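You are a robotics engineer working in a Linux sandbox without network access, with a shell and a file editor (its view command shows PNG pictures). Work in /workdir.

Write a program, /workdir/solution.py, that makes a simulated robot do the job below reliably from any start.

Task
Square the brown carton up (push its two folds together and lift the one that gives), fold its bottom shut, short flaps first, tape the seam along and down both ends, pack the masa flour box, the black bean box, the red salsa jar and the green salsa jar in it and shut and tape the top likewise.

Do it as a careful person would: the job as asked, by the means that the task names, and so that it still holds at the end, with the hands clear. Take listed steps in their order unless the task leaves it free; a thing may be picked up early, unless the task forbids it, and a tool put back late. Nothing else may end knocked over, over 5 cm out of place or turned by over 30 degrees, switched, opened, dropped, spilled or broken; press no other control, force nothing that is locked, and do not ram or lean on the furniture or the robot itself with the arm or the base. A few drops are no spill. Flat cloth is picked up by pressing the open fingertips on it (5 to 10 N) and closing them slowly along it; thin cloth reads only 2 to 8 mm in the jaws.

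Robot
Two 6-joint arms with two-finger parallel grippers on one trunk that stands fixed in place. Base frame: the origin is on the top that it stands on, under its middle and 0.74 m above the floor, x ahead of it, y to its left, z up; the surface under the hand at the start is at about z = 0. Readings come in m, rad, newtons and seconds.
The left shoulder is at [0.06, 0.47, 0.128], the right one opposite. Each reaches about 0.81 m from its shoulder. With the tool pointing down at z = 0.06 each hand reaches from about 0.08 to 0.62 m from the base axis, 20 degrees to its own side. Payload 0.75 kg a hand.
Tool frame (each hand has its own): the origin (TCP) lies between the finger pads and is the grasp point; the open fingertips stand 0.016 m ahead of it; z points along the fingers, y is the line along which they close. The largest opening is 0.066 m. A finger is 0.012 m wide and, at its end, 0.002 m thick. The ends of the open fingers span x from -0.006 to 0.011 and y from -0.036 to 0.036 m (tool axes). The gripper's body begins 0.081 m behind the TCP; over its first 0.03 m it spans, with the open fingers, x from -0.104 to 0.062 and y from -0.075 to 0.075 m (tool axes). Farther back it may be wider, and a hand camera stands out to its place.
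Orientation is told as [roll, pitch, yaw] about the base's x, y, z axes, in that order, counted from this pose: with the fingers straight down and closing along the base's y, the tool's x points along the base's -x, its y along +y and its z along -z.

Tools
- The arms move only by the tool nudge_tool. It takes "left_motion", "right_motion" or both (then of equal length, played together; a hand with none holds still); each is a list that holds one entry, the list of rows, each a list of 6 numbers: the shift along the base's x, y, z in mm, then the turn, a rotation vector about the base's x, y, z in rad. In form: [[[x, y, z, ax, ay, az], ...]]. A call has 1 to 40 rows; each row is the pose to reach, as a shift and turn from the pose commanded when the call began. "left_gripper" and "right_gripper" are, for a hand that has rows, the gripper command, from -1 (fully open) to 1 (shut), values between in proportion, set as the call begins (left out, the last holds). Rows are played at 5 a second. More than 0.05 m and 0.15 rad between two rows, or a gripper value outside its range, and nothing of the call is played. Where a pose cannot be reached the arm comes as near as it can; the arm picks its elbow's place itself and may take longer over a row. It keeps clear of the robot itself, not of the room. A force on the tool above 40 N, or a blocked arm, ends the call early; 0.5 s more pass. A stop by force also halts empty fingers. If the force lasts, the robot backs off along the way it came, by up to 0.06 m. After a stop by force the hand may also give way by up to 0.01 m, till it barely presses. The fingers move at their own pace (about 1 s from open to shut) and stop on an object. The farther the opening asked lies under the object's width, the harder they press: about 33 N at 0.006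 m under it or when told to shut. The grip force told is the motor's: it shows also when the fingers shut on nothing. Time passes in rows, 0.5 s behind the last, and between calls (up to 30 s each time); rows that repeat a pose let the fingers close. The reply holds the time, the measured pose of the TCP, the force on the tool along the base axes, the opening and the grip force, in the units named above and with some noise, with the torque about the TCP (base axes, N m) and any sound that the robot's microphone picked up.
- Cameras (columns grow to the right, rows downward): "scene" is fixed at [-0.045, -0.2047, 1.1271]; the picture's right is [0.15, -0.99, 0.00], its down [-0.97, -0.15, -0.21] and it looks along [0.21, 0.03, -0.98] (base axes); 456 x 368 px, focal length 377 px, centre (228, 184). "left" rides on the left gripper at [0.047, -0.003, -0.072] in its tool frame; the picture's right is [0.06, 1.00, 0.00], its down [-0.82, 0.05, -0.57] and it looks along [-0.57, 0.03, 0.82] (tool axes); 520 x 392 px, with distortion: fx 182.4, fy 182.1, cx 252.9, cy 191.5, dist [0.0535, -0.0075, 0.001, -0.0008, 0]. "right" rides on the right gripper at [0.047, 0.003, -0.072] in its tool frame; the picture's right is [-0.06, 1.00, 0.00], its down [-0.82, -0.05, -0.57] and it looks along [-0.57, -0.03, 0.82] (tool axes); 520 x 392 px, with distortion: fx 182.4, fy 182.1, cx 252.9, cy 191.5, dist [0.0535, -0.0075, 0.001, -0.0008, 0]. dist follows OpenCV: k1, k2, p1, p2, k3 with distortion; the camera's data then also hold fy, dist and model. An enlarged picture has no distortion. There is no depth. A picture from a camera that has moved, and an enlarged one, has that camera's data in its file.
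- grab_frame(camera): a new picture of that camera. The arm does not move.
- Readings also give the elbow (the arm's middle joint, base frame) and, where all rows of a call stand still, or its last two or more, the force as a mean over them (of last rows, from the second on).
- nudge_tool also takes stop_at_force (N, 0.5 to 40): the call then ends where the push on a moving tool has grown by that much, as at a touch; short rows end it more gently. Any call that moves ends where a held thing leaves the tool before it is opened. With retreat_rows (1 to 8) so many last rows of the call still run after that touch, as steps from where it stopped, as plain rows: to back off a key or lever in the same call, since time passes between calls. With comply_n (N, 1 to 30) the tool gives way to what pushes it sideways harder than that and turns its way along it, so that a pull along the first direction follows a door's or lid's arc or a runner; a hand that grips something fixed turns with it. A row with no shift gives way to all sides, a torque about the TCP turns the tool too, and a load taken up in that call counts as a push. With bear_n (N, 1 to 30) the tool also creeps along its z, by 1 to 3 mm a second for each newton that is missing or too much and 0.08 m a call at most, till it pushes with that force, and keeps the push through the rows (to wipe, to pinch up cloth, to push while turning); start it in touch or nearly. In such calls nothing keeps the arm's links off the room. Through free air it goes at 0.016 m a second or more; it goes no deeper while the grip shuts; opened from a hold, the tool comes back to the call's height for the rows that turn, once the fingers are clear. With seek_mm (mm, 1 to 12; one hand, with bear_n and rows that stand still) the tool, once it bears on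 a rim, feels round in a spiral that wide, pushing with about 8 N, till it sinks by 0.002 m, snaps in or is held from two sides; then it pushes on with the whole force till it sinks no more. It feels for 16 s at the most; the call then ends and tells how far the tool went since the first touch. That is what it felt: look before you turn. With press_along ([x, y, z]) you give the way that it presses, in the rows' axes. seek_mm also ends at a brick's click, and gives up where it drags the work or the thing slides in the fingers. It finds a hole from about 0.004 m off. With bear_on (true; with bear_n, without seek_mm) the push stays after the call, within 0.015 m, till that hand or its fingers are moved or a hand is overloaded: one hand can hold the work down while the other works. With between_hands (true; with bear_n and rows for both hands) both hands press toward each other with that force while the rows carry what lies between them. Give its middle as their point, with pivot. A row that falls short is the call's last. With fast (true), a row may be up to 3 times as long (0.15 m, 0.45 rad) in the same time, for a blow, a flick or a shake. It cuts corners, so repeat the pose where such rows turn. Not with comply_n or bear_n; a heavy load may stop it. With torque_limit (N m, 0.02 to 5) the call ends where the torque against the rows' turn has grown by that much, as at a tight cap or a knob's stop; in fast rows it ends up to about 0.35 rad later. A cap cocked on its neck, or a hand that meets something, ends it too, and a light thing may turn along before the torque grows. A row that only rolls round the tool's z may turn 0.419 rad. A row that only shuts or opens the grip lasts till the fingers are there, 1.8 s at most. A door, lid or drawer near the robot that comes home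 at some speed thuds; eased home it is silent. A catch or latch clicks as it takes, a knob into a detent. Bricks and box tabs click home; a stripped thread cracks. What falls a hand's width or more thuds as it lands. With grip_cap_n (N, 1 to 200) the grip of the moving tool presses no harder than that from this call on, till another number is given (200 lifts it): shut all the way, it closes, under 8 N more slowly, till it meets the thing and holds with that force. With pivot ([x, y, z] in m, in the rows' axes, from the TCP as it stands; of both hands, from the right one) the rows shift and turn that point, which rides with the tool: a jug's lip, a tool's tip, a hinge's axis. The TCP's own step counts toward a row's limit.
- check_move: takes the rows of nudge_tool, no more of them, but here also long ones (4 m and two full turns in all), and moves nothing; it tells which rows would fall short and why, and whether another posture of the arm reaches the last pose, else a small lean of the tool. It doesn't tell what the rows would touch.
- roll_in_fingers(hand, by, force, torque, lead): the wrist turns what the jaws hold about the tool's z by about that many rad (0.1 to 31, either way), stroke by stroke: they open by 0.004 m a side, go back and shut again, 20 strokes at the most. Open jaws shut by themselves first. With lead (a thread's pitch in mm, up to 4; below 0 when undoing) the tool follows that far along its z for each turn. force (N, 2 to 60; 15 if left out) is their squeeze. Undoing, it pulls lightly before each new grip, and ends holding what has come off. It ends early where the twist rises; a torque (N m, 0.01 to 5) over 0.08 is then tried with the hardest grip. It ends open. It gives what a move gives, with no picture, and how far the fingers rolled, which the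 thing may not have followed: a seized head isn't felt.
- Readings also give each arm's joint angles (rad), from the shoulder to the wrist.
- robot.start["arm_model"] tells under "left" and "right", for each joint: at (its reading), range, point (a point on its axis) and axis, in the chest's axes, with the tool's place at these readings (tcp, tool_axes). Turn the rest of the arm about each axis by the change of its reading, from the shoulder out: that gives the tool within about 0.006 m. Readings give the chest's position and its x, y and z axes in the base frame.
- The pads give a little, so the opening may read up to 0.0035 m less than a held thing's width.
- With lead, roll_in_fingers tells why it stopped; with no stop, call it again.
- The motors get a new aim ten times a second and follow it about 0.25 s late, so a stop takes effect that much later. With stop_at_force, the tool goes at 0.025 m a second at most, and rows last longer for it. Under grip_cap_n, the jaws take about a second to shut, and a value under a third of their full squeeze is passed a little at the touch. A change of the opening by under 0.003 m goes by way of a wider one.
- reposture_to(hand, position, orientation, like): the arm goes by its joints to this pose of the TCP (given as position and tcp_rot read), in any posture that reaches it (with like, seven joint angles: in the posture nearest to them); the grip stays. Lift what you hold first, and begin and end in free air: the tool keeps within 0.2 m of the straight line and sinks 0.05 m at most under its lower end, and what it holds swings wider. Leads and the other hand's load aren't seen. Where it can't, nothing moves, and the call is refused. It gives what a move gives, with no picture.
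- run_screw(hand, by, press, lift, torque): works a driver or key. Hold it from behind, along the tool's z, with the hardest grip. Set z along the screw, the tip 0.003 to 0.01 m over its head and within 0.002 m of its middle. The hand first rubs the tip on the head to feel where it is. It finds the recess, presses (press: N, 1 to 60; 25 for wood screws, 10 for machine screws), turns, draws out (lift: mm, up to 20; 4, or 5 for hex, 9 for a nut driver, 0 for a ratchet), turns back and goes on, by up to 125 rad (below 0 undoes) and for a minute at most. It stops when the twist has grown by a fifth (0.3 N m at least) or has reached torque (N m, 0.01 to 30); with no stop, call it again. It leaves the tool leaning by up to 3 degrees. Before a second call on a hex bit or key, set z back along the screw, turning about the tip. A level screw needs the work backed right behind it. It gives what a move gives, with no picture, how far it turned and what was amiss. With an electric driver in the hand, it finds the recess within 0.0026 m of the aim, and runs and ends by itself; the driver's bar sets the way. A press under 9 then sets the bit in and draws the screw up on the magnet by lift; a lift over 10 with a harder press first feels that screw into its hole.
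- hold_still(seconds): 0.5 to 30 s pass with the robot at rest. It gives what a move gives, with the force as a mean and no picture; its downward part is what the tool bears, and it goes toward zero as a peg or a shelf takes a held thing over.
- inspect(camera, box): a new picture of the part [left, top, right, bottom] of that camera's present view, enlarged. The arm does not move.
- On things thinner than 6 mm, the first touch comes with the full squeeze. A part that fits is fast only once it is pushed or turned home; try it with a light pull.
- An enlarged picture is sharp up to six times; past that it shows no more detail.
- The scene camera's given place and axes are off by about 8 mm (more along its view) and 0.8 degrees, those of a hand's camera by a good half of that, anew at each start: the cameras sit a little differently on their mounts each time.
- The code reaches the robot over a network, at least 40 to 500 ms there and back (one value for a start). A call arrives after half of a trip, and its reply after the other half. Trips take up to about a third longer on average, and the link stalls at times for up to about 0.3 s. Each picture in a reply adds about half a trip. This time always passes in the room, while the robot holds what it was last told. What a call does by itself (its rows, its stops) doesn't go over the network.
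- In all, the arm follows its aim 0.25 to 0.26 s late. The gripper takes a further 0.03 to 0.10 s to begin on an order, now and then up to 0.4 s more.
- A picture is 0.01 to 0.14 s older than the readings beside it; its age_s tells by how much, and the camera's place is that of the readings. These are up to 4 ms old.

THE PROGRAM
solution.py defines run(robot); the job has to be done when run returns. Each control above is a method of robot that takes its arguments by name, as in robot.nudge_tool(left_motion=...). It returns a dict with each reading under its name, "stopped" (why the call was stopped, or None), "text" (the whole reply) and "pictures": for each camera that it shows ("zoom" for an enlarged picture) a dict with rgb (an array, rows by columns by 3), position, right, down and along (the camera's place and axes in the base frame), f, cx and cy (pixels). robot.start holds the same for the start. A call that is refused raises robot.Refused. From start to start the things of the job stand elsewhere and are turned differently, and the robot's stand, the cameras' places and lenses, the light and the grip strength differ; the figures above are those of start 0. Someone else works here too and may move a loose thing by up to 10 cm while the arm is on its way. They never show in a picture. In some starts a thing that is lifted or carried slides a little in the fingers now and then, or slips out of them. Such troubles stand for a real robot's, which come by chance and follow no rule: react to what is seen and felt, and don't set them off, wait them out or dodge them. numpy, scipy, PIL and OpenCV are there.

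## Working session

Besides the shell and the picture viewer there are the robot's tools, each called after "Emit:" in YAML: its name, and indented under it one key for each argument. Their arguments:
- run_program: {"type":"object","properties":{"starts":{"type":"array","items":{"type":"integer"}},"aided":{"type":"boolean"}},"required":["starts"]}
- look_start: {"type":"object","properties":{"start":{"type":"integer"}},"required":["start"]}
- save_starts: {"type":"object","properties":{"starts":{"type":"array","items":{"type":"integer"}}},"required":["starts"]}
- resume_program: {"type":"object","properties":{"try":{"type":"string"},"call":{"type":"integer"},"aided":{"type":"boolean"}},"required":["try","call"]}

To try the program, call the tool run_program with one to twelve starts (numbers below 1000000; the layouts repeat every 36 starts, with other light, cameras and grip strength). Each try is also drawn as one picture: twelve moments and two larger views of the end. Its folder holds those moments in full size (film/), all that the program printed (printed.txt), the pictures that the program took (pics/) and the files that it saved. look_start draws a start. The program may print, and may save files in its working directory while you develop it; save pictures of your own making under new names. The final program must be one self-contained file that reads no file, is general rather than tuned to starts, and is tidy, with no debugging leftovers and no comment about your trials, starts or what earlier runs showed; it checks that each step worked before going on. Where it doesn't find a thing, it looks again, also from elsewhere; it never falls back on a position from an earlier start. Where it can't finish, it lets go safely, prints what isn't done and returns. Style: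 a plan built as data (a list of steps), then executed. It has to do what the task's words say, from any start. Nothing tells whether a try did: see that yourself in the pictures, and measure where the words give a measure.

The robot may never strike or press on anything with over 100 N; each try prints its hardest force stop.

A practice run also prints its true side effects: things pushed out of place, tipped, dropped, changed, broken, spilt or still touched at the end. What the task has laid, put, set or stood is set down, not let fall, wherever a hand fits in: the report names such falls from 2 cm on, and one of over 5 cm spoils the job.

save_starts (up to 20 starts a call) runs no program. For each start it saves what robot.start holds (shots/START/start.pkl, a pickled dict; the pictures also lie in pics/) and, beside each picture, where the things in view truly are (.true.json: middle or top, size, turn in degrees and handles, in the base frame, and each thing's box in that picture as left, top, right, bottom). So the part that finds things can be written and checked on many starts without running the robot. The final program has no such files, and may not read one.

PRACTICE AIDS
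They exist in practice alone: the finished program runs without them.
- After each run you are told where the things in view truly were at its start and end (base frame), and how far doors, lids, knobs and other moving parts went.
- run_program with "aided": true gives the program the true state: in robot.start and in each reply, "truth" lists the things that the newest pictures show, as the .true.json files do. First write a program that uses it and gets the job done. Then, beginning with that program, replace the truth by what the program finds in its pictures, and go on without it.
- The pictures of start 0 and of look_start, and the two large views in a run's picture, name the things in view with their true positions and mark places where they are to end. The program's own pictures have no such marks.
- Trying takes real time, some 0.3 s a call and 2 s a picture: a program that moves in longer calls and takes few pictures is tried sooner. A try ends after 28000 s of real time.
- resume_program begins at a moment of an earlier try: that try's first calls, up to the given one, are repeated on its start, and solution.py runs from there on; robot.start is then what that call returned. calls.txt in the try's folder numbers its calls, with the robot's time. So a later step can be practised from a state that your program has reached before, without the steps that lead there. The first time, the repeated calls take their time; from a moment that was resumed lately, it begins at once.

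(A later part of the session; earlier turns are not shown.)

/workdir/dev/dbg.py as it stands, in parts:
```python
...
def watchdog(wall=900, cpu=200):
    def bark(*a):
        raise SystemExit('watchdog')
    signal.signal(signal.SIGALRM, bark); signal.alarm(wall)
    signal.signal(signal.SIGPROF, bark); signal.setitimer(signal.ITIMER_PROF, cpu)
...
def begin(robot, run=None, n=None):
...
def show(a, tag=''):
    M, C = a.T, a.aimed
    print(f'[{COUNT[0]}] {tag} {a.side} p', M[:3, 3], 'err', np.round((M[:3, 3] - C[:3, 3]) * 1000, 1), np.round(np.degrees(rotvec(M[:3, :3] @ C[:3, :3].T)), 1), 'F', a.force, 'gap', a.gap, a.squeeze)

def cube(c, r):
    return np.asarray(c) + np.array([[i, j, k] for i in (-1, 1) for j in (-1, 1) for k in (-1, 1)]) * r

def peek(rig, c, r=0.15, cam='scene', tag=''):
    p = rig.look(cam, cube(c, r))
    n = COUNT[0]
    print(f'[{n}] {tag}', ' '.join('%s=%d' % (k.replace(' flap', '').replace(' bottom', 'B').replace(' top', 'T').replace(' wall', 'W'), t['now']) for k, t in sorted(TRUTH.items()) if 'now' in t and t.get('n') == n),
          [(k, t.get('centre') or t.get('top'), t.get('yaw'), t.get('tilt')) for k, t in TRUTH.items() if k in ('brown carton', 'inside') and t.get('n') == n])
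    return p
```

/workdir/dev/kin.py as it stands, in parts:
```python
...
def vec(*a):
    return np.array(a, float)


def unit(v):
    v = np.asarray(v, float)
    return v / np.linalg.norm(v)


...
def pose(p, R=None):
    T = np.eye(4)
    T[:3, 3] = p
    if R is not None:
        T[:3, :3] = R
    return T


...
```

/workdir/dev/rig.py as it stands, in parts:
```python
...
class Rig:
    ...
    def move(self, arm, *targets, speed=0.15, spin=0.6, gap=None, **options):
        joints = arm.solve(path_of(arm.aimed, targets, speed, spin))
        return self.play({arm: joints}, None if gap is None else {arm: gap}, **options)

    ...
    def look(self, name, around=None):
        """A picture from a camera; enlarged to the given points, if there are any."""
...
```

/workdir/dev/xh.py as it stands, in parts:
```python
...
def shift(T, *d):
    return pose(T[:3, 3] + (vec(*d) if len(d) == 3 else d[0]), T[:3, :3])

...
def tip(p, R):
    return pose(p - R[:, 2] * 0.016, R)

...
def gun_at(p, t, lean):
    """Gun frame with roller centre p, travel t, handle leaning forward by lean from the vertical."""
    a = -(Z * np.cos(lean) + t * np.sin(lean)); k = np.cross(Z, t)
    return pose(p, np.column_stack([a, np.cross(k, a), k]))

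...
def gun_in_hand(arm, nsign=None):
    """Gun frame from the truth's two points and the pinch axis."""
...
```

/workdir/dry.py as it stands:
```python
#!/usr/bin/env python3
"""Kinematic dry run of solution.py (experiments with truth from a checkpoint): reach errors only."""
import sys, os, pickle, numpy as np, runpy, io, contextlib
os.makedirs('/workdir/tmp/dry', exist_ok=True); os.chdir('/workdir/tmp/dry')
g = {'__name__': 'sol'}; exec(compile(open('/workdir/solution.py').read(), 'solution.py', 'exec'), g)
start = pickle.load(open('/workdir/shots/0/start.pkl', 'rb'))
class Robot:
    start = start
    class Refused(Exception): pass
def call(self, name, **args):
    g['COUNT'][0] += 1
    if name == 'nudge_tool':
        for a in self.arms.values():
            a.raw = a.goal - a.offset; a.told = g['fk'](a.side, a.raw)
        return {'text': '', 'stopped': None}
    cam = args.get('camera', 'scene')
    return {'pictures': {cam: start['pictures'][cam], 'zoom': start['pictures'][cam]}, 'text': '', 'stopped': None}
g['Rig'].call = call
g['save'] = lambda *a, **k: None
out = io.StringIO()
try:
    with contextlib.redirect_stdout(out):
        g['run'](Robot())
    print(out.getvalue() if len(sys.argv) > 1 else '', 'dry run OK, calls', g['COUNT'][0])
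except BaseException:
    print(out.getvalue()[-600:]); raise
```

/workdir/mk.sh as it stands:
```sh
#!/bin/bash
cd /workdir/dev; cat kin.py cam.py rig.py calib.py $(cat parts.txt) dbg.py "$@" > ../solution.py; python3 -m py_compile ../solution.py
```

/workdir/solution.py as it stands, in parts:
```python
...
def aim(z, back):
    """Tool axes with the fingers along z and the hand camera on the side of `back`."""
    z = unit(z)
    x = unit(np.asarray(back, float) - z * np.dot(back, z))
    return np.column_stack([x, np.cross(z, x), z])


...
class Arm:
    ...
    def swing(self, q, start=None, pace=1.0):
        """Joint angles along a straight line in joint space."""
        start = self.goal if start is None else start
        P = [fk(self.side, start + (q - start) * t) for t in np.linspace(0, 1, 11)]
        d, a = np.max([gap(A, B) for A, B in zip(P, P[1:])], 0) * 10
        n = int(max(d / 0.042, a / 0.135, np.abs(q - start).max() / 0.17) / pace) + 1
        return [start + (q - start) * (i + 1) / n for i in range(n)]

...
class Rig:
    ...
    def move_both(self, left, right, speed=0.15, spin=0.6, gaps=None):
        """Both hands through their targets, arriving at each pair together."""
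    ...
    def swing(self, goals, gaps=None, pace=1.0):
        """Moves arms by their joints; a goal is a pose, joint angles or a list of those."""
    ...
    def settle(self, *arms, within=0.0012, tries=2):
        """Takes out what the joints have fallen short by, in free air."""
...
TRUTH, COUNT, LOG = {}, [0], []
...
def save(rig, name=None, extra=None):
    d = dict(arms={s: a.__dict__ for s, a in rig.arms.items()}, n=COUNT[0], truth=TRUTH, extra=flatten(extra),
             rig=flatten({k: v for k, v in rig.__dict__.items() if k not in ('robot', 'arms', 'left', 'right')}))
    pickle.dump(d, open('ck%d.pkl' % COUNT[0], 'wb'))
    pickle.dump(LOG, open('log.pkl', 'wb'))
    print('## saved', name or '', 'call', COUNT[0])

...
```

```bash
cd /workdir; ./mont.py last right,left,zoom 4 400 1:; head -12 runs/017*/printed.txt
```

```text
/workdir/runs/017_start0 10
[145]  left p [0.3294 0.1402 0.0258] err [-0.6  0.6  5. ] [ 0.4 -0.4 -0.3] F [ 0.7 -0.3  3.7] gap 0.0655 0.4
[147] above right p [ 0.1741 -0.1617  0.2872] err [-3.2  0.8 -2.9] [ 0.6 -0.3 -0.1] F [ -3.2  -9.  -10.4] gap 0.0217 32.7
  gun: roller [ 0.1883 -0.1509  0.0498] grip at [-0.2354  0.0353 -0.0053] alpha 20.8 pitch -1.2 gap 0.0217
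  gun: roller [ 0.1928 -0.1555  0.0528] grip at [-0.235   0.036  -0.0054] alpha 20.3 pitch -1.1 gap 0.0217
[150] near right p [ 0.1772 -0.1572  0.2639] err [ 0.8  1.7 -0.9] [-0.3  0.2  0.1] F [2.8 7.5 0.7] gap 0.0217 33.0
[153] touch right p [ 0.1773 -0.1599  0.262 ] err [ 0.9 -1.   4.3] [ 0.3 -0.5 -0.3] F [1.5 8.3 6.1] gap 0.0217 32.7
  gun: roller [ 0.1923 -0.1477  0.0249] grip at [-0.2352  0.0358 -0.0044] alpha 21.1 pitch -1.2 gap 0.0217
## saved  call 154
[155] roll right p [ 0.2045 -0.1546  0.2626] err [-1.  -3.   4.8] [ 0.4 -0.6 -0.2] F [-5.1 -9.1 -7. ] gap 0.0217 32.9
  gun: roller [ 0.2197 -0.1415  0.0249] grip at [-0.2357  0.0358 -0.0051] alpha 21.0 pitch -1.1 gap 0.0217
[157] roll right p [ 0.2536 -0.1421  0.2623] err [-0.4 -2.5  4.5] [ 0.8 -0.6 -0. ] F [-4.8 -9.2 -7. ] gap 0.0217 32.8
  gun: roller [ 0.269 -0.128  0.025] grip at [-0.2355  0.0358 -0.0055] alpha 20.7 pitch -1.0 gap 0.0217
```

View /workdir/tmp/m.png

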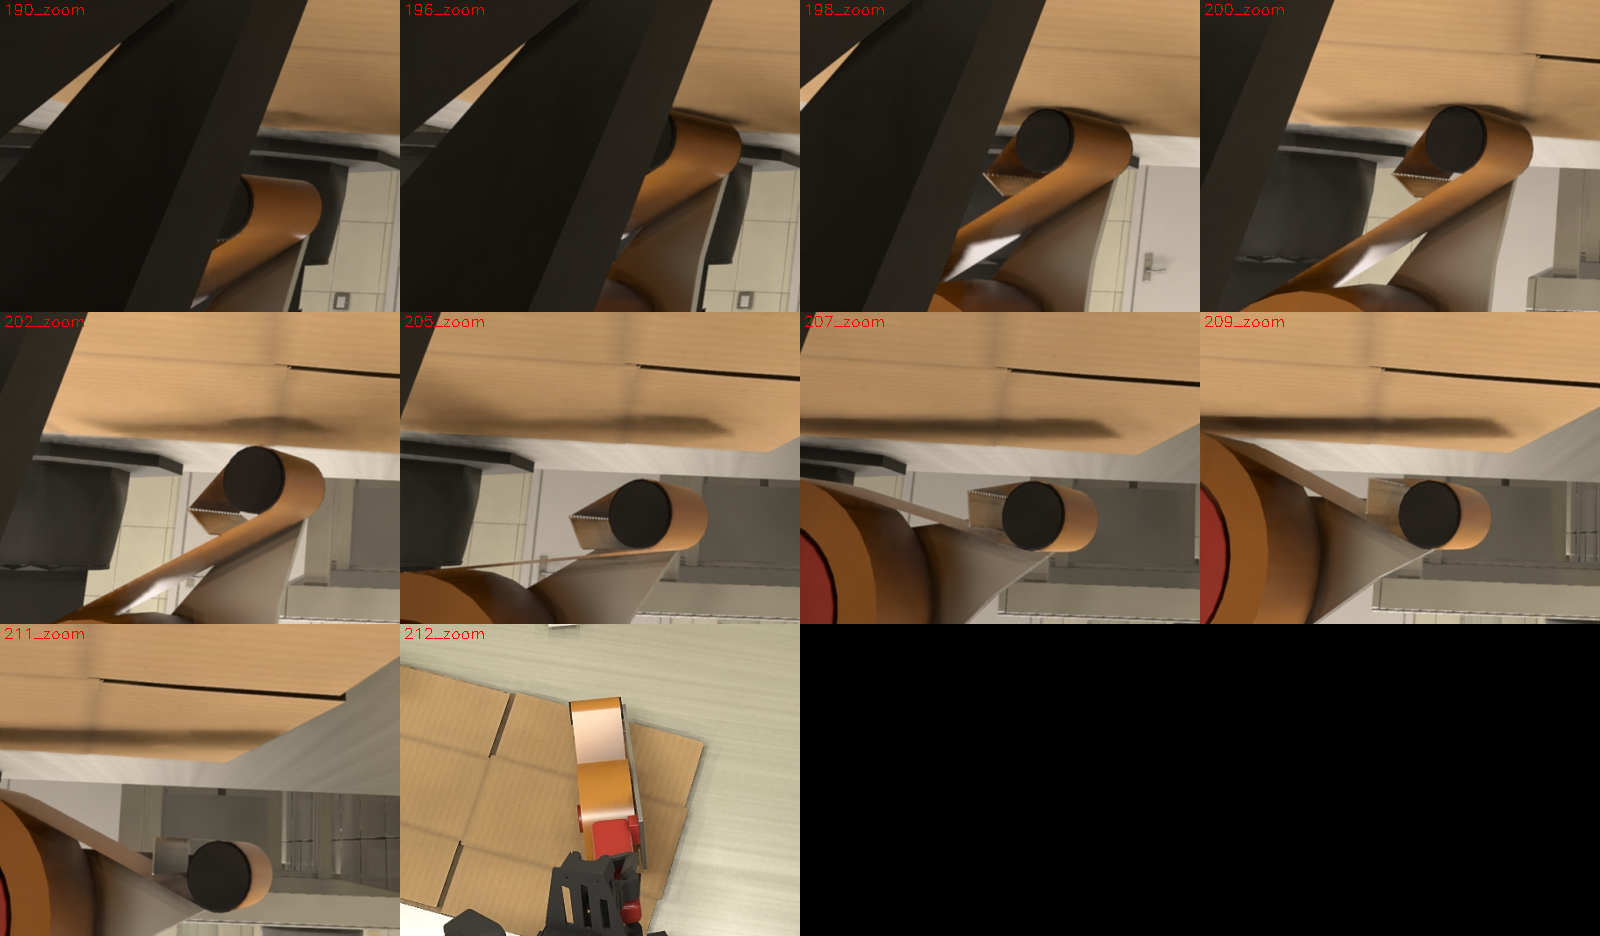

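```bash
cd /workdir/dev; cat > e8.py <<'EOF'
def run(robot):
    watchdog(600)
    rig, (G, H) = begin(robot, 17, 154)
    L, R = rig.left, rig.right
    t = unit(vec(1, 0.25, 0)); p0 = vec(0.19, -0.15, 0)
    def go(s, z, lean, tag, cam=True, **k):
        T = gun_at(p0 + s * t + (z + 0.0115) * Z, t, np.radians(lean)) @ H
        rig.move(R, T, speed=0.05, spin=0.4, **k); show(R, tag)
        if cam:
            rig.look('left', cube(p0 + (s - 0.02) * t + 0.03 * Z, 0.05)); gun_in_hand(R)
    go(0.0, 0.001, 5, 'press', False)
    go(0.05, 0.001, 5, 'roll')
    go(0.05, 0.02, 5, 'lift', False)
    go(0.05, 0.02, 45, 'lean', False)
    go(0.05, 0.004, 45, 'press', False)
    go(0.08, 0.004, 45, 'roll')
    go(0.08, 0.02, 0, 'lift', False)
    go(0.08, 0.02, -36, 'lean', False)
    go(0.08, 0.006, -36, 'press')
    go(0.12, 0.006, -36, 'roll')
    go(0.13, 0.04, -20, 'lift')
    peek(rig, vec(0.28, -0.13, 0), 0.12)
EOF
../mk.sh xh.py e8.py; ../dry.py 2>&1 | tail -5
```

```text
  File "solution.py", line 324, in move
    joints = arm.solve(path_of(arm.aimed, targets, speed, spin))
  File "solution.py", line 252, in solve
    raise Trouble('the %s arm cannot reach %s' % (self.side, np.round(T[:3, 3], 3)))
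sol.Trouble: the right arm cannot reach [ 0.261 -0.138  0.258]
```

Emit:
resume_program:
  try: "017_start0"
  call: 154
  aided: true

```text
start 0: the program crashed; ended at 305 s after 4 calls; force stops 0; side effects: kit carton left is still touched; kit gun is still touched; picture: runs/018_start0/film.png
truly, at the start (base frame, m): masa flour box middle [0.235, 0.176, 0.038], turned 149.0 degrees; brown carton inside top [0.012, -0.191, 0.079], turned -89.0 degrees; black bean box middle [0.312, -0.132, 0.033], turned 86.0 degrees; red salsa jar middle [0.41, 0.084, 0.036], turned 130.0 degrees; green salsa jar middle [0.223, -0.033, 0.036], turned 179.0 degrees; red tape gun middle [0.328, -0.435, 0.029], turned -87.0 degrees; brown carton back top flap middle [0.147, -0.339, 0.011], turned to 0.0 degrees (shut 90.0, open 0.0); brown carton back wall middle [0.058, -0.34, 0.011], turned to 178.0 degrees (shut 90.0, open 0.0); brown carton front top flap middle [0.145, -0.189, 0.002], turned to 0.0 degrees (shut 90.0, open 0.0); brown carton left top flap middle [0.141, -0.159, 0.008], turned to 0.0 degrees (shut 90.0, open 0.0); brown carton back bottom flap middle [-0.031, -0.341, 0.011], turned to 0.0 degrees (shut 90.0, open 0.0); carton leaflet middle [0.603, -0.216, 0.133], turned -76.0 degrees; brown carton left wall middle [0.056, -0.16, 0.008], turned to 2.0 degrees (shut 90.0, open 0.0)
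truly, at the end (base frame, m): brown carton inside top [0.211, 0.052, 0.079], turned -97.0 degrees; black bean box middle [0.423, 0.371, 0.033], turned -179.0 degrees; red salsa jar middle [0.423, 0.58, 0.036], turned -166.0 degrees; green salsa jar middle [0.437, 0.475, 0.036], turned -109.0 degrees; brown carton left top flap middle [0.343, 0.065, 0.008], turned to 0.3 degrees (shut 90.0, open 0.0); brown carton left wall middle [0.259, 0.076, 0.008], turned to 2.0 degrees (shut 90.0, open 0.0); red tape gun middle [0.199, -0.149, 0.178], turned -176.0 degrees; brown carton left bottom flap middle [0.175, 0.087, 0.008], turned to 0.0 degrees (shut 90.0, open 0.0); brown carton front bottom flap middle [0.167, 0.057, 0.002], turned to 0.1 degrees (shut 90.0, open 0.0); brown carton back top flap middle [0.324, -0.114, 0.011], turned to -0.1 degrees (shut 90.0, open 0.0); brown carton back wall middle [0.236, -0.103, 0.011], turned to 178.0 degrees (shut 90.0, open 0.0); brown carton back bottom flap middle [0.148, -0.091, 0.011], turned to 0.0 degrees (shut 90.0, open 0.0); carton leaflet middle [0.603, -0.216, 0.133], turned -76.0 degrees
truly, parts that move: brown carton back top flap turns from 90 (shut) to 0 (open) degrees: 0 at the start, -0.1 to 0 on the way, -0.1 at the end; brown carton back wall turns from 90 (shut) to 0 (open) degrees: 178 at the start, 178 to 178 on the way, 178 at the end; brown carton front top flap turns from 90 (shut) to 0 (open) degrees: 0 at the start, 0 to 0.1 on the way, 0.1 at the end; brown carton left top flap turns from 90 (shut) to 0 (open) degrees: 0 at the start, 0 to 0.3 on the way, 0.3 at the end; brown carton back bottom flap turns from 90 (shut) to 0 (open) degrees: 0 at the start, 0 to 0 on the way, 0 at the end; brown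 carton left wall turns from 90 (shut) to 0 (open) degrees: 2 at the start, 2 to 2 on the way, 2 at the end; brown carton front bottom flap turns from 90 (shut) to 0 (open) degrees: 0.1 at the start, 0.1 to 0.1 on the way, 0.1 at the end; brown carton left bottom flap turns from 90 (shut) to 0 (open) degrees: 0 at the start, 0 to 0 on the way, 0 at the end
[155] press right p [ 0.1772 -0.1632  0.2616] err [ 0.8 -4.3 11.8] [ 1.1 -0.8 -0.3] F [ 1.8  6.1 13.2] gap 0.0218 32.7
[156] roll right p [ 0.223  -0.15    0.2617] err [-1.9 -3.2 11.9] [ 1.5 -0.9 -0.1] F [-4.9 -6.4  4.5] gap 0.0218 32.4
  gun: roller [ 0.2402 -0.1333  0.0252] grip at [-0.2349  0.0363 -0.0053] alpha 20.7 pitch -0.7 gap 0.0218
[158] lift right p [ 0.2244 -0.1492  0.2709] err [-0.5 -2.4  2.1] [ 0.3 -0.2  0. ] F [-5.4 -9.9 -9.2] gap 0.0218 33.2
Traceback (most recent call last):
  File "solution.py", line 718, in run
    go(0.05, 0.02, 45, 'lean', False)
    ~~^^^^^^^^^^^^^^^^^^^^^^^^^^^^^^^
  File "solution.py", line 712, in go
    rig.move(R, T, speed=0.05, spin=0.4, **k); show(R, tag)
    ~~~~~~~~^^^^^^^^^^^^^^^^^^^^^^^^^^^^^^^^^
  File "solution.py", line 324, in move
    joints = arm.solve(path_of(arm.aimed, targets, speed, spin))
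  File "solution.py", line 252, in solve
    raise Trouble('the %s arm cannot reach %s' % (self.side, np.round(T[:3, 3], 3)))
<run_path>.Trouble: the right arm cannot reach [ 0.261 -0.138  0.258]
```

```bash
cd /workdir; ./mont.py last right,left,zoom 3 400 1:
```

```text
/workdir/runs/018_start0 1
```

View /workdir/tmp/m.png

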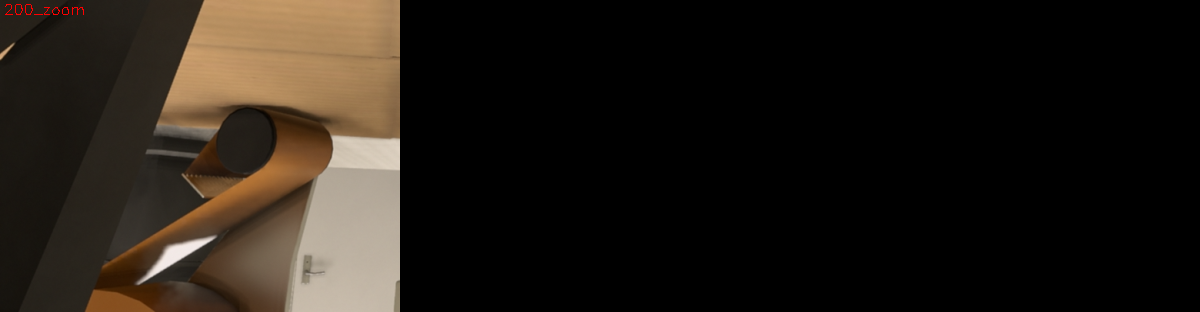

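```bash
cd /workdir/dev
cat >> xh.py <<'EOF'

def lying():
    """lf, direction to the right fold, wall angle: from the truth."""
    c = TRUTH.get('brown carton'); w = TRUTH['left wall']
    ax = -unit(np.array(w['axis']) * vec(1, 1, 0)); u = np.cross(ax, Z)
    p = np.array(w['pivot']); th = np.radians(w['now'])
    return p * vec(1, 1, 0) - u * 0.15 * np.cos(th), u, w['now']
EOF
cat > e9.py <<'EOF'
def run(robot):
    watchdog(600)
    rig, _ = begin(robot, 9, 118)
    L, R = rig.left, rig.right
    C = vec(0.25, 0.03, 0.06)
    peek(rig, C, 0.2)
    lf, w, th = lying(); print(lf, w, th)
    rf = lf + 0.36 * w; hinge = lf + 0.21 * w
    def el(d, e): return aim(d * np.cos(np.radians(e)) - Z * np.sin(np.radians(e)), -d)
    def arc(o, r, a): return o + r * (w * np.cos(np.radians(a)) + Z * np.sin(np.radians(a))) + 0.004 * Z
    RL, RR = el(w, 38), el(-w, 63)
    rig.swing({L: tip(lf - 0.025 * w + 0.05 * Z, RL), R: tip(rf + 0.025 * w + 0.05 * Z, RR)}); rig.settle(L, R)
    rig.move_both([tip(lf - 0.02 * w + 0.008 * Z, RL)], [tip(rf + 0.02 * w + 0.007 * Z, RR)]); rig.settle(L, R); show(L); show(R)
    rig.move_both([tip(lf + 0.002 * w + 0.008 * Z, RL)], [tip(rf - 0.002 * w + 0.007 * Z, RR)], speed=0.03); show(L); show(R)
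    for a in (10, 20, 35, 60):
        rig.move(R, tip(arc(hinge, 0.146, a), RR), speed=0.05); show(R)
        peek(rig, C, 0.2)
    rig.move(R, *[tip(arc(hinge, 0.14, a) + 0.005 * w, RR) for a in (70, 80, 95)], speed=0.05); show(R); show(L)
    peek(rig, C, 0.2)
    save(rig)
    rig.move(R, tip(arc(hinge, 0.16, 60), RR), tip(arc(hinge, 0.18, 30), RR), speed=0.08)
    rig.move(L, shift(L.aimed, -0.03 * w + 0.03 * Z))
    peek(rig, C, 0.2)
    rig.call('hold_still', seconds=5)
    peek(rig, C, 0.2)
    print(lying())
    save(rig)
EOF
../mk.sh xh.py e9.py; ../dry.py 1 2>&1 | tail -25 | cut -c1-150
```

```text
[119]   []
[0.2844 0.1626 0.    ] [-0.2095 -0.9778  0.    ] 2.0
[121]  left p [0.2912 0.1945 0.0179] err [0. 0. 0.] [ 0. -0. -0.] F [2.4 0.6 0.9] gap 0.0656 0.0
[121]  right p [ 0.2033 -0.2161  0.0213] err [ 0. -0. -0.] [-0.  0.  0.] F [2.6 1.6 3.3] gap 0.0659 0.0
[122]  left p [0.2866 0.173  0.0179] err [ 0.  0. -0.] [-0.  0. -0.] F [2.4 0.6 0.9] gap 0.0656 0.0
[122]  right p [ 0.2079 -0.1946  0.0213] err [0. 0. 0.] [ 0. -0. -0.] F [2.6 1.6 3.3] gap 0.0659 0.0
[123]  right p [ 0.2088 -0.1905  0.0436] err [0. 0. 0.] [ 0.  0. -0.] F [2.6 1.6 3.3] gap 0.0659 0.0
[124]   []
[125]  right p [ 0.2101 -0.184   0.0682] err [ 0. -0.  0.] [-0. -0.  0.] F [2.6 1.6 3.3] gap 0.0659 0.0
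[126]   []
[127]  right p [ 0.2138 -0.1668  0.102 ] err [ 0. -0.  0.] [ 0. -0.  0.] F [2.6 1.6 3.3] gap 0.0659 0.0
[128]   []
[129]  right p [ 0.2236 -0.1212  0.1447] err [ 0.  0. -0.] [-0.  0.  0.] F [2.6 1.6 3.3] gap 0.0659 0.0
[130]   []
[131]  right p [ 0.2404 -0.0428  0.1577] err [-0.  0.  0.] [ 0. -0.  0.] F [2.6 1.6 3.3] gap 0.0659 0.0
[131]  left p [0.2866 0.173  0.0179] err [ 0.  0. -0.] [-0.  0. -0.] F [2.4 0.6 0.9] gap 0.0656 0.0
[132]   []
[135]   []
[137]   []
(array([0.2844, 0.1626, 0.    ]), array([-0.2095, -0.9778,  0.    ]), 2.0)
 dry run OK, calls 137
```

Emit:
resume_program:
  try: "009_start0"
  call: 118
  aided: true

```text
start 0: the program ran to its end; ended at 275 s after 23 calls; force stops 0; side effects: none; picture: runs/019_start0/film.png
truly, at the start (base frame, m): masa flour box middle [0.235, 0.176, 0.038], turned 149.0 degrees; brown carton inside top [0.012, -0.191, 0.079], turned -89.0 degrees; black bean box middle [0.312, -0.132, 0.033], turned 86.0 degrees; red salsa jar middle [0.41, 0.084, 0.036], turned 130.0 degrees; green salsa jar middle [0.223, -0.033, 0.036], turned 179.0 degrees; red tape gun middle [0.328, -0.435, 0.029], turned -87.0 degrees; brown carton back top flap middle [0.147, -0.339, 0.011], turned to 0.0 degrees (shut 90.0, open 0.0); brown carton back wall middle [0.058, -0.34, 0.011], turned to 178.0 degrees (shut 90.0, open 0.0); brown carton front top flap middle [0.145, -0.189, 0.002], turned to 0.0 degrees (shut 90.0, open 0.0); brown carton left top flap middle [0.141, -0.159, 0.008], turned to 0.0 degrees (shut 90.0, open 0.0); brown carton back bottom flap middle [-0.031, -0.341, 0.011], turned to 0.0 degrees (shut 90.0, open 0.0); carton leaflet middle [0.603, -0.216, 0.133], turned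 -76.0 degrees; brown carton left wall middle [0.056, -0.16, 0.008], turned to 2.0 degrees (shut 90.0, open 0.0)
truly, at the end (base frame, m): brown carton middle [0.253, 0.061, 0.002], turned -99.0 degrees; masa flour box middle [0.387, 0.669, 0.038], turned 178.0 degrees; brown carton inside top [0.209, 0.068, 0.079], turned -99.0 degrees; black bean box middle [0.423, 0.371, 0.033], turned -179.0 degrees; red salsa jar middle [0.423, 0.58, 0.036], turned -166.0 degrees; green salsa jar middle [0.437, 0.475, 0.036], turned -109.0 degrees; brown carton left wall middle [0.258, 0.091, 0.008], turned to 2.0 degrees (shut 90.0, open 0.0); brown carton right wall middle [0.226, -0.117, 0.004], turned to 2.0 degrees (shut 90.0, open 0.0); brown carton left bottom flap middle [0.174, 0.103, 0.008], turned to 0.0 degrees (shut 90.0, open 0.0); brown carton left top flap middle [0.342, 0.078, 0.008], turned to 0.2 degrees (shut 90.0, open 0.0); brown carton back wall middle [0.23, -0.087, 0.011], turned to 178.0 degrees (shut 90.0, open 0.0); brown carton right top flap middle [0.31, -0.13, 0.004], turned to 0.1 degrees (shut 90.0, open 0.0); brown carton right bottom flap middle [0.142, -0.104, 0.004], turned to -0.0 degrees (shut 90.0, open 0.0); brown carton front bottom flap middle [0.165, 0.074, 0.002], turned to 0.1 degrees (shut 90.0, open 0.0); brown carton back top flap middle [0.318, -0.101, 0.011], turned to -0.1 degrees (shut 90.0, open 0.0); brown carton back bottom flap middle [0.142, -0.074, 0.011], turned to 0.0 degrees (shut 90.0, open 0.0)
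truly, parts that move: brown carton back top flap turns from 90 (shut) to 0 (open) degrees: 0 at the start, -0.1 to 0 on the way, -0.1 at the end; brown carton back wall turns from 90 (shut) to 0 (open) degrees: 178 at the start, 178 to 178 on the way, 178 at the end; brown carton front top flap turns from 90 (shut) to 0 (open) degrees: 0 at the start, 0 to 0.1 on the way, 0.1 at the end; brown carton left top flap turns from 90 (shut) to 0 (open) degrees: 0 at the start, 0 to 0.2 on the way, 0.2 at the end; brown carton back bottom flap turns from 90 (shut) to 0 (open) degrees: 0 at the start, 0 to 0 on the way, 0 at the end; brown carton left wall turns from 90 (shut) to 0 (open) degrees: 2 at the start, 2 to 2 on the way, 2 at the end; brown carton left bottom flap turns from 90 (shut) to 0 (open) degrees: 0 at the start, 0 to 0 on the way, 0 at the end; brown carton right wall turns from 90 (shut) to 0 (open) degrees: 2 at the start, 2 to 2 on the way, 2 at the end
 3.8 -1.3 -0.8] gap 0.0659 1.0
[125]  right p [ 0.2109 -0.2167  0.0212] err [ 0.5 -0.  -0.1] [-0.2 -0.   0.1] F [ 1.2 -0.9 -3. ] gap 0.0659 0.0
[126]  left p [0.2701 0.1771 0.018 ] err [0.1 0.4 0.1] [-0.2  0.3  0.3] F [-3.7  5.9  4.7] gap 0.0657 0.5
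[126]  right p [ 0.2148 -0.1962  0.0216] err [ 1.1 -1.3  0.3] [-0.2 -0.2 -0.2] F [-3.5 -9.5  1.7] gap 0.0659 0.0
[127]  right p [ 0.2152 -0.191   0.0421] err [ 0.9 -0.2 -1.5] [-0.4  0.2 -0.2] F [ 0.8 -1.4 -5.6] gap 0.0659 0.1
[128]  backB=0 backT=0 backW=178 frontB=0 leftB=0 leftT=0 leftW=2 rightB=0 rightT=0 rightW=2 [('brown carton', [0.253, 0.062, 0.002], -99.0, 0), ('inside', [0.209, 0.069, 0.079], -99.0, None)]
[129]  right p [ 0.2166 -0.1844  0.0669] err [ 1.3 -0.2 -1.3] [-0.2  0.1  0. ] F [ 0.9 -1.3 -4.5] gap 0.0659 0.1
[130]  backB=0 backT=0 backW=178 frontB=0 leftB=0 leftT=0 leftW=2 rightB=0 rightT=0 rightW=2 [('brown carton', [0.253, 0.062, 0.002], -99.0, 0), ('inside', [0.209, 0.069, 0.079], -99.0, None)]
[131]  right p [ 0.2191 -0.1671  0.1006] err [ 1.1 -0.2 -1.4] [-0.1 -0.2  0.1] F [ 1.2 -1.1 -5.5] gap 0.0659 0.1
[132]  backT=0 backW=178 frontB=0 frontT=0 leftB=0 leftT=0 leftW=2 rightB=0 rightT=0 rightW=2 [('brown carton', [0.253, 0.062, 0.002], -99.0, 0), ('inside', [0.209, 0.068, 0.079], -99.0, None)]
[133]  right p [ 0.2269 -0.1209  0.1459] err [ 1.9 -0.1  1.2] [-0.1 -0.3  0.4] F [-2.1 -6.4 -2.3] gap 0.0659 0.1
[134]  backT=0 backW=178 frontB=0 frontT=0 leftB=0 leftT=0 leftW=2 rightB=0 rightT=0 rightW=2 [('brown carton', [0.253, 0.061, 0.002], -99.0, 0), ('inside', [0.209, 0.068, 0.079], -99.0, None)]
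[135]  right p [ 0.2392 -0.0415  0.158 ] err [2.2 0.  0.3] [-0.1 -0.2  0. ] F [-2.4 -7.8 -2.4] gap 0.0659 0.1
[135]  left p [0.2707 0.175  0.0184] err [ 0.7 -1.7  0.5] [-0.1  0.2  0.2] F [-1.7  1.7  0.7] gap 0.0657 0.1
[136]  backB=0 backT=0 backW=178 frontB=0 frontT=0 leftB=0 leftT=0 leftW=2 rightT=0 rightW=2 [('brown carton', [0.253, 0.061, 0.002], -99.0, 0), ('inside', [0.209, 0.068, 0.079], -99.0, None)]
## saved  call 136
[139]  backB=0 backT=0 backW=178 frontB=0 leftB=0 leftT=0 leftW=2 rightB=0 rightT=0 rightW=2 [('brown carton', [0.253, 0.061, 0.002], -99.0, 0), ('inside', [0.209, 0.068, 0.079], -99.0, None)]
[141]  backB=0 backT=0 backW=178 frontB=0 leftB=0 leftT=0 leftW=2 rightB=0 rightT=0 rightW=2 [('brown carton', [0.253, 0.061, 0.002], -99.0, 0), ('inside', [0.209, 0.068, 0.079], -99.0, None)]
(array([0.2685, 0.1642, 0.    ]), array([-0.1498, -0.9887,  0.    ]), 2.0)
## saved  call 141
```

```bash
cd /workdir; ./mont.py last right,left,zoom 4 400 1:; head -8 runs/019*/printed.txt
```

```text
/workdir/runs/019_start0 8
[119]  backW=178 frontB=0 frontT=0 leftB=0 leftT=0 leftW=2 rightB=0 rightT=0 rightW=2 [('brown carton', [0.252, 0.062, 0.002], -98.0, 0), ('inside', [0.208, 0.069, 0.079], -98.0, None)]
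[0.2685 0.1662 0.    ] [-0.1498 -0.9887  0.    ] 2.0
[125]  left p [0.2737 0.1987 0.0173] err [ 0.3  0.2 -0.5] [-0.1  0.2  0.5] F [ 3.8 -1.3 -0.8] gap 0.0659 1.0
[125]  right p [ 0.2109 -0.2167  0.0212] err [ 0.5 -0.  -0.1] [-0.2 -0.   0.1] F [ 1.2 -0.9 -3. ] gap 0.0659 0.0
[126]  left p [0.2701 0.1771 0.018 ] err [0.1 0.4 0.1] [-0.2  0.3  0.3] F [-3.7  5.9  4.7] gap 0.0657 0.5
[126]  right p [ 0.2148 -0.1962  0.0216] err [ 1.1 -1.3  0.3] [-0.2 -0.2 -0.2] F [-3.5 -9.5  1.7] gap 0.0659 0.0
[127]  right p [ 0.2152 -0.191   0.0421] err [ 0.9 -0.2 -1.5] [-0.4  0.2 -0.2] F [ 0.8 -1.4 -5.6] gap 0.0659 0.1
[128]  backB=0 backT=0 backW=178 frontB=0 leftB=0 leftT=0 leftW=2 rightB=0 rightT=0 rightW=2 [('brown carton', [0.253, 0.062, 0.002], -99.0, 0), ('inside', [0.209, 0.069, 0.079], -99.0, None)]
```

View /workdir/tmp/m.png

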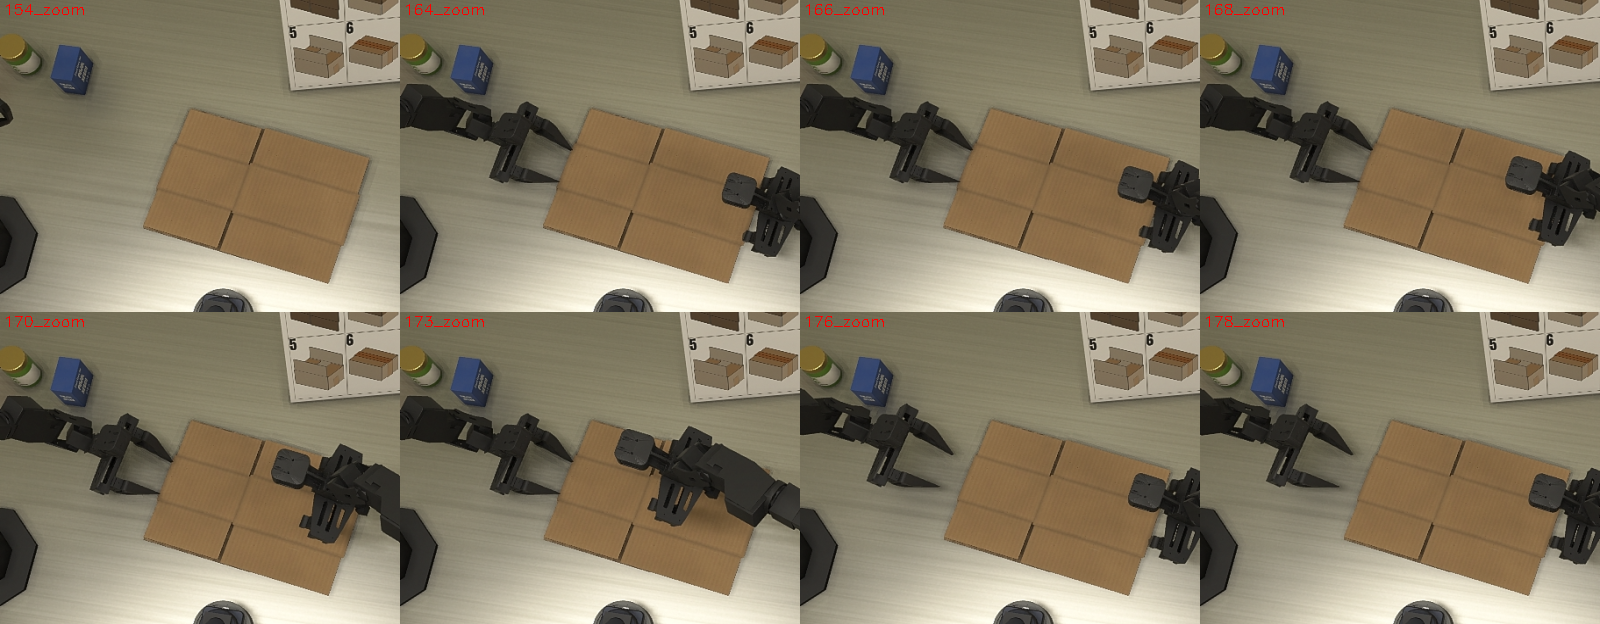

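```bash
cd /workdir/dev; cat >> xh.py <<'EOF'

def nose(p, R, d):
    """Hand pose whose fingertips' corner that leads along d is at p."""
    c = max((R @ vec(x, 0, 0.016) for x in (-0.006, 0.011)), key=lambda c: c @ d)
    return pose(p - c, R)

def el(d, e):
    return aim(d * np.cos(np.radians(e)) - Z * np.sin(np.radians(e)), -d * np.sin(np.radians(e)) - Z * np.cos(np.radians(e)))
EOF
cat > e9.py <<'EOF'
def run(robot):
    watchdog(600)
    rig, _ = begin(robot, 9, 118)
    L, R = rig.left, rig.right
    C = vec(0.25, 0.03, 0.06)
    peek(rig, C, 0.2)
    lf, w, th = lying(); print(lf, w, th)
    rf = lf + 0.36 * w; hinge = lf + 0.21 * w
    def arc(o, r, a): return o + r * (w * np.cos(np.radians(a)) + Z * np.sin(np.radians(a))) + 0.005 * Z
    RL, RR = el(w, 38), el(-w, 75)
    l = lambda p: nose(p, RL, w); r = lambda p: nose(p, RR, -w)
    rig.swing({L: l(lf - 0.025 * w + 0.05 * Z), R: r(rf + 0.025 * w + 0.05 * Z)}); rig.settle(L, R)
    rig.move_both([l(lf - 0.02 * w + 0.013 * Z)], [r(rf + 0.02 * w + 0.004 * Z)]); show(L); show(R)
    rig.move_both([l(lf + 0.006 * w + 0.013 * Z)], [r(rf - 0.005 * w + 0.004 * Z)], speed=0.03); show(L); show(R)
    for a in (10, 20, 35, 60):
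        rig.move(R, r(arc(hinge, 0.145, a)), speed=0.05); show(R)
        peek(rig, C, 0.2)
    rig.move(R, *[r(arc(hinge, 0.14, a) + 0.003 * w) for a in (70, 80, 95)], speed=0.05); show(R); show(L)
    peek(rig, C, 0.2)
    save(rig)
    rig.move(R, r(arc(hinge, 0.16, 60)), r(arc(hinge, 0.18, 30)), speed=0.08)
    rig.move(L, shift(L.aimed, -0.03 * w + 0.03 * Z))
    peek(rig, C, 0.2)
    rig.call('hold_still', seconds=5)
    peek(rig, C, 0.2)
    print(lying())
    save(rig)
EOF
sed -i "s/for k, t in sorted(TRUTH.items()) if 'now' in t and t.get('n') == n),/for k, t in sorted(TRUTH.items()) if 'now' in t and t.get('n') == n and t['now'] != 0),/; s/if k in ('brown carton', 'inside') and t.get('n') == n\])/if k in ('brown carton',) and t.get('n') == n])/" dbg.py
../mk.sh xh.py e9.py; ../dry.py 2>&1 | tail -3 | cut -c1-150
```

```text
 dry run OK, calls 137
```

Emit:
resume_program:
  try: "009_start0"
  call: 118
  aided: true

```text
start 0: the program ran to its end; ended at 272 s after 21 calls; force stops 1, the hardest at 47 N; side effects: none; picture: runs/020_start0/film.png
truly, at the start (base frame, m): masa flour box middle [0.235, 0.176, 0.038], turned 149.0 degrees; brown carton inside top [0.012, -0.191, 0.079], turned -89.0 degrees; black bean box middle [0.312, -0.132, 0.033], turned 86.0 degrees; red salsa jar middle [0.41, 0.084, 0.036], turned 130.0 degrees; green salsa jar middle [0.223, -0.033, 0.036], turned 179.0 degrees; red tape gun middle [0.328, -0.435, 0.029], turned -87.0 degrees; brown carton back top flap middle [0.147, -0.339, 0.011], turned to 0.0 degrees (shut 90.0, open 0.0); brown carton back wall middle [0.058, -0.34, 0.011], turned to 178.0 degrees (shut 90.0, open 0.0); brown carton front top flap middle [0.145, -0.189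, 0.002], turned to 0.0 degrees (shut 90.0, open 0.0); brown carton left top flap middle [0.141, -0.159, 0.008], turned to 0.0 degrees (shut 90.0, open 0.0); brown carton back bottom flap middle [-0.031, -0.341, 0.011], turned to 0.0 degrees (shut 90.0, open 0.0); carton leaflet middle [0.603, -0.216, 0.133], turned -76.0 degrees; brown carton left wall middle [0.056, -0.16, 0.008], turned to 2.0 degrees (shut 90.0, open 0.0)
truly, at the end (base frame, m): brown carton middle [0.252, 0.062, 0.002], turned -98.0 degrees; masa flour box middle [0.387, 0.669, 0.038], turned 178.0 degrees; brown carton inside top [0.208, 0.069, 0.079], turned -98.0 degrees; black bean box middle [0.423, 0.371, 0.033], turned -179.0 degrees; red salsa jar middle [0.423, 0.58, 0.036], turned -166.0 degrees; green salsa jar middle [0.437, 0.475, 0.036], turned -109.0 degrees; brown carton left wall middle [0.257, 0.092, 0.008], turned to 2.0 degrees (shut 90.0, open 0.0); brown carton right wall middle [0.226, -0.116, 0.004], turned to 2.0 degrees (shut 90.0, open 0.0); brown carton back wall middle [0.23, -0.086, 0.011], turned to 178.0 degrees (shut 90.0, open 0.0); brown carton left bottom flap middle [0.173, 0.104, 0.008], turned to 0.0 degrees (shut 90.0, open 0.0); brown carton left top flap middle [0.341, 0.079, 0.008], turned to 0.2 degrees (shut 90.0, open 0.0); brown carton right bottom flap middle [0.142, -0.103, 0.004], turned to -0.0 degrees (shut 90.0, open 0.0); brown carton right top flap middle [0.31, -0.128, 0.004], turned to 0.1 degrees (shut 90.0, open 0.0); brown carton back bottom flap middle [0.142, -0.073, 0.011], turned to 0.0 degrees (shut 90.0, open 0.0); brown carton back top flap middle [0.318, -0.099, 0.011], turned to -0.1 degrees (shut 90.0, open 0.0); brown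 carton front bottom flap middle [0.164, 0.075, 0.002], turned to 0.1 degrees (shut 90.0, open 0.0)
truly, parts that move: brown carton back top flap turns from 90 (shut) to 0 (open) degrees: 0 at the start, -0.1 to 0 on the way, -0.1 at the end; brown carton back wall turns from 90 (shut) to 0 (open) degrees: 178 at the start, 178 to 178 on the way, 178 at the end; brown carton front top flap turns from 90 (shut) to 0 (open) degrees: 0 at the start, 0 to 0.1 on the way, 0.1 at the end; brown carton left top flap turns from 90 (shut) to 0 (open) degrees: 0 at the start, 0 to 0.2 on the way, 0.2 at the end; brown carton back bottom flap turns from 90 (shut) to 0 (open) degrees: 0 at the start, 0 to 0 on the way, 0 at the end; brown carton left wall turns from 90 (shut) to 0 (open) degrees: 2 at the start, 2 to 2 on the way, 2 at the end; brown carton left bottom flap turns from 90 (shut) to 0 (open) degrees: 0 at the start, 0 to 0 on the way, 0 at the end; brown carton right wall turns from 90 (shut) to 0 (open) degrees: 2 at the start, 2 to 2 on the way, 2 at the end
[119]  backW=178 frontB=0 frontT=0 leftT=0 leftW=2 rightT=0 rightW=2 [('brown carton', [0.252, 0.062, 0.002], -98.0, 0)]
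[0.2685 0.1662 0.    ] [-0.1498 -0.9887  0.    ] 2.0
[123]  left p [0.2749 0.2029 0.0179] err [ 1.   0.8 -0.2] [-0.5 -0.2  0.3] F [2.3 0.4 3.2] gap 0.0655 0.2
[123]  right p [ 0.2094 -0.2197  0.0179] err [-0.6 -0.4  0. ] [-0.2 -0.   0.1] F [ 0.2 -0.5  6.4] gap 0.0659 0.0
   !! 124 ['stopped in row 4 (right hand): the force on the tool passed its limit at 47 N (the readings are from after the stop); the commanded pose is now the measured one']
[124]  left p [0.2715 0.1874 0.0173] err [-0.2 -0.3  0.6] [-0.1 -0.1  0. ] F [ 3.1 -3.3 -2.8] gap 0.0655 0.1
[124]  right p [ 0.2113 -0.216   0.0189] err [-0.2  0.1  0.3] [ 0.  -0.  -0.1] F [1.4 3.9 0.2] gap 0.0659 0.1
[125]  right p [ 0.2135 -0.1967  0.041 ] err [-0.6 -4.3 -3.1] [-0.8  0.2 -0.2] F [ 0.2 -1.4 -5.2] gap 0.0659 0.0
[126]  backT=0 backW=178 frontB=0 leftT=0 leftW=2 rightT=0 rightW=2 [('brown carton', [0.252, 0.062, 0.002], -98.0, 0)]
[127]  right p [ 0.2152 -0.1902  0.066 ] err [ 0.1 -4.3 -2.5] [-0.7  0.2 -0.1] F [ 1.4 -1.6 -4.4] gap 0.0659 0.1
[128]  backT=0 backW=178 frontB=0 leftT=0 leftW=2 rightT=0 rightW=2 [('brown carton', [0.252, 0.062, 0.002], -98.0, 0)]
[129]  right p [ 0.2181 -0.1733  0.0994] err [ 0.4 -4.6 -2.7] [-0.8  0.1  0.3] F [ 1.  -0.7 -4.3] gap 0.0659 0.1
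[130]  backT=0 backW=178 frontB=0 leftT=0 leftW=2 rightT=0 rightW=2 [('brown carton', [0.252, 0.062, 0.002], -98.0, 0)]
[131]  right p [ 0.2246 -0.1269  0.1437] err [-0.1 -3.9 -0.7] [-0.5 -0.1  0.2] F [-2.2 -6.8 -1.8] gap 0.0659 0.1
[132]  backT=0 backW=178 frontB=0 frontT=0 leftT=0 leftW=2 rightT=0 rightW=2 [('brown carton', [0.252, 0.062, 0.002], -98.0, 0)]
[133]  right p [ 0.2377 -0.0467  0.1564] err [ 0.8 -4.5 -2. ] [-0.5 -0.2 -0. ] F [-2.  -8.7 -2.2] gap 0.0659 0.0
[133]  left p [0.2724 0.1894 0.0177] err [0.6 1.7 1. ] [-0.  -0.1  0.1] F [ 1.8 -1.8 -1.1] gap 0.0655 0.1
[134]  backT=0 backW=178 frontB=0 frontT=0 leftT=0 leftW=2 rightT=0 rightW=2 [('brown carton', [0.252, 0.062, 0.002], -98.0, 0)]
## saved  call 134
[137]  backT=0 backW=178 frontB=0 leftT=0 leftW=2 rightT=0 rightW=2 [('brown carton', [0.252, 0.062, 0.002], -98.0, 0)]
[139]  backT=0 backW=178 frontB=0 leftT=0 leftW=2 rightT=0 rightW=2 [('brown carton', [0.252, 0.062, 0.002], -98.0, 0)]
(array([0.2685, 0.1662, 0.    ]), array([-0.1498, -0.9887,  0.    ]), 2.0)
## saved  call 139
```

```bash
cd /workdir; ./mont.py last right,left,zoom 4 400 1:; head -8 runs/020*/printed.txt
```

```text
/workdir/runs/020_start0 8
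[119]  backW=178 frontB=0 frontT=0 leftT=0 leftW=2 rightT=0 rightW=2 [('brown carton', [0.252, 0.062, 0.002], -98.0, 0)]
[0.2685 0.1662 0.    ] [-0.1498 -0.9887  0.    ] 2.0
[123]  left p [0.2749 0.2029 0.0179] err [ 1.   0.8 -0.2] [-0.5 -0.2  0.3] F [2.3 0.4 3.2] gap 0.0655 0.2
[123]  right p [ 0.2094 -0.2197  0.0179] err [-0.6 -0.4  0. ] [-0.2 -0.   0.1] F [ 0.2 -0.5  6.4] gap 0.0659 0.0
   !! 124 ['stopped in row 4 (right hand): the force on the tool passed its limit at 47 N (the readings are from after the stop); the commanded pose is now the measured one']
[124]  left p [0.2715 0.1874 0.0173] err [-0.2 -0.3  0.6] [-0.1 -0.1  0. ] F [ 3.1 -3.3 -2.8] gap 0.0655 0.1
[124]  right p [ 0.2113 -0.216   0.0189] err [-0.2  0.1  0.3] [ 0.  -0.  -0.1] F [1.4 3.9 0.2] gap 0.0659 0.1
[125]  right p [ 0.2135 -0.1967  0.041 ] err [-0.6 -4.3 -3.1] [-0.8  0.2 -0.2] F [ 0.2 -1.4 -5.2] gap 0.0659 0.0
```

View /workdir/tmp/m.png

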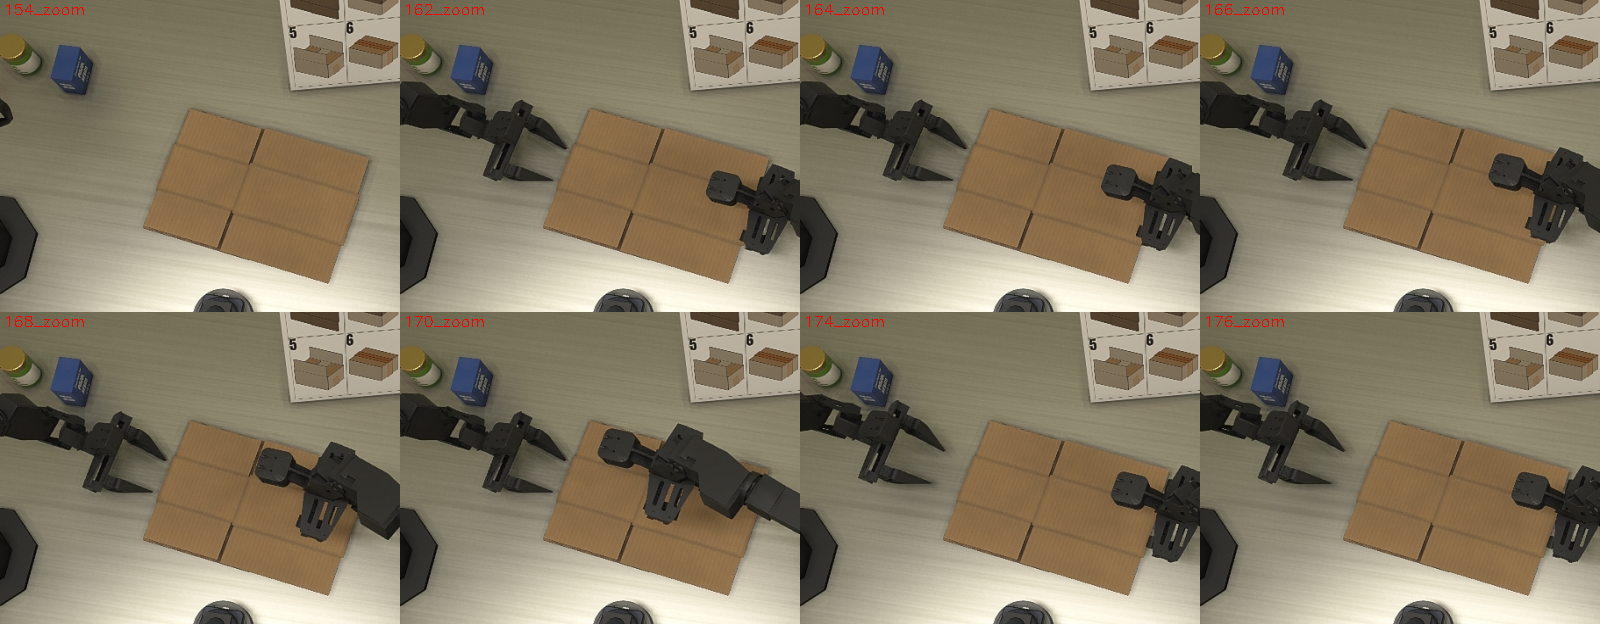

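```bash
cd /workdir/dev
python3 - <<'EOF'
s=open('e9.py').read()
s=s.replace("el(-w, 75)","el(-w, 82)").replace("0.013 * Z","0.0165 * Z").replace("0.004 * Z","0.006 * Z").replace("lf + 0.006 * w","lf + 0.011 * w")
open('e9.py','w').write(s)
EOF
../mk.sh xh.py e9.py; ../dry.py 2>&1 | tail -3 | cut -c1-150
```

```text
 dry run OK, calls 137
```

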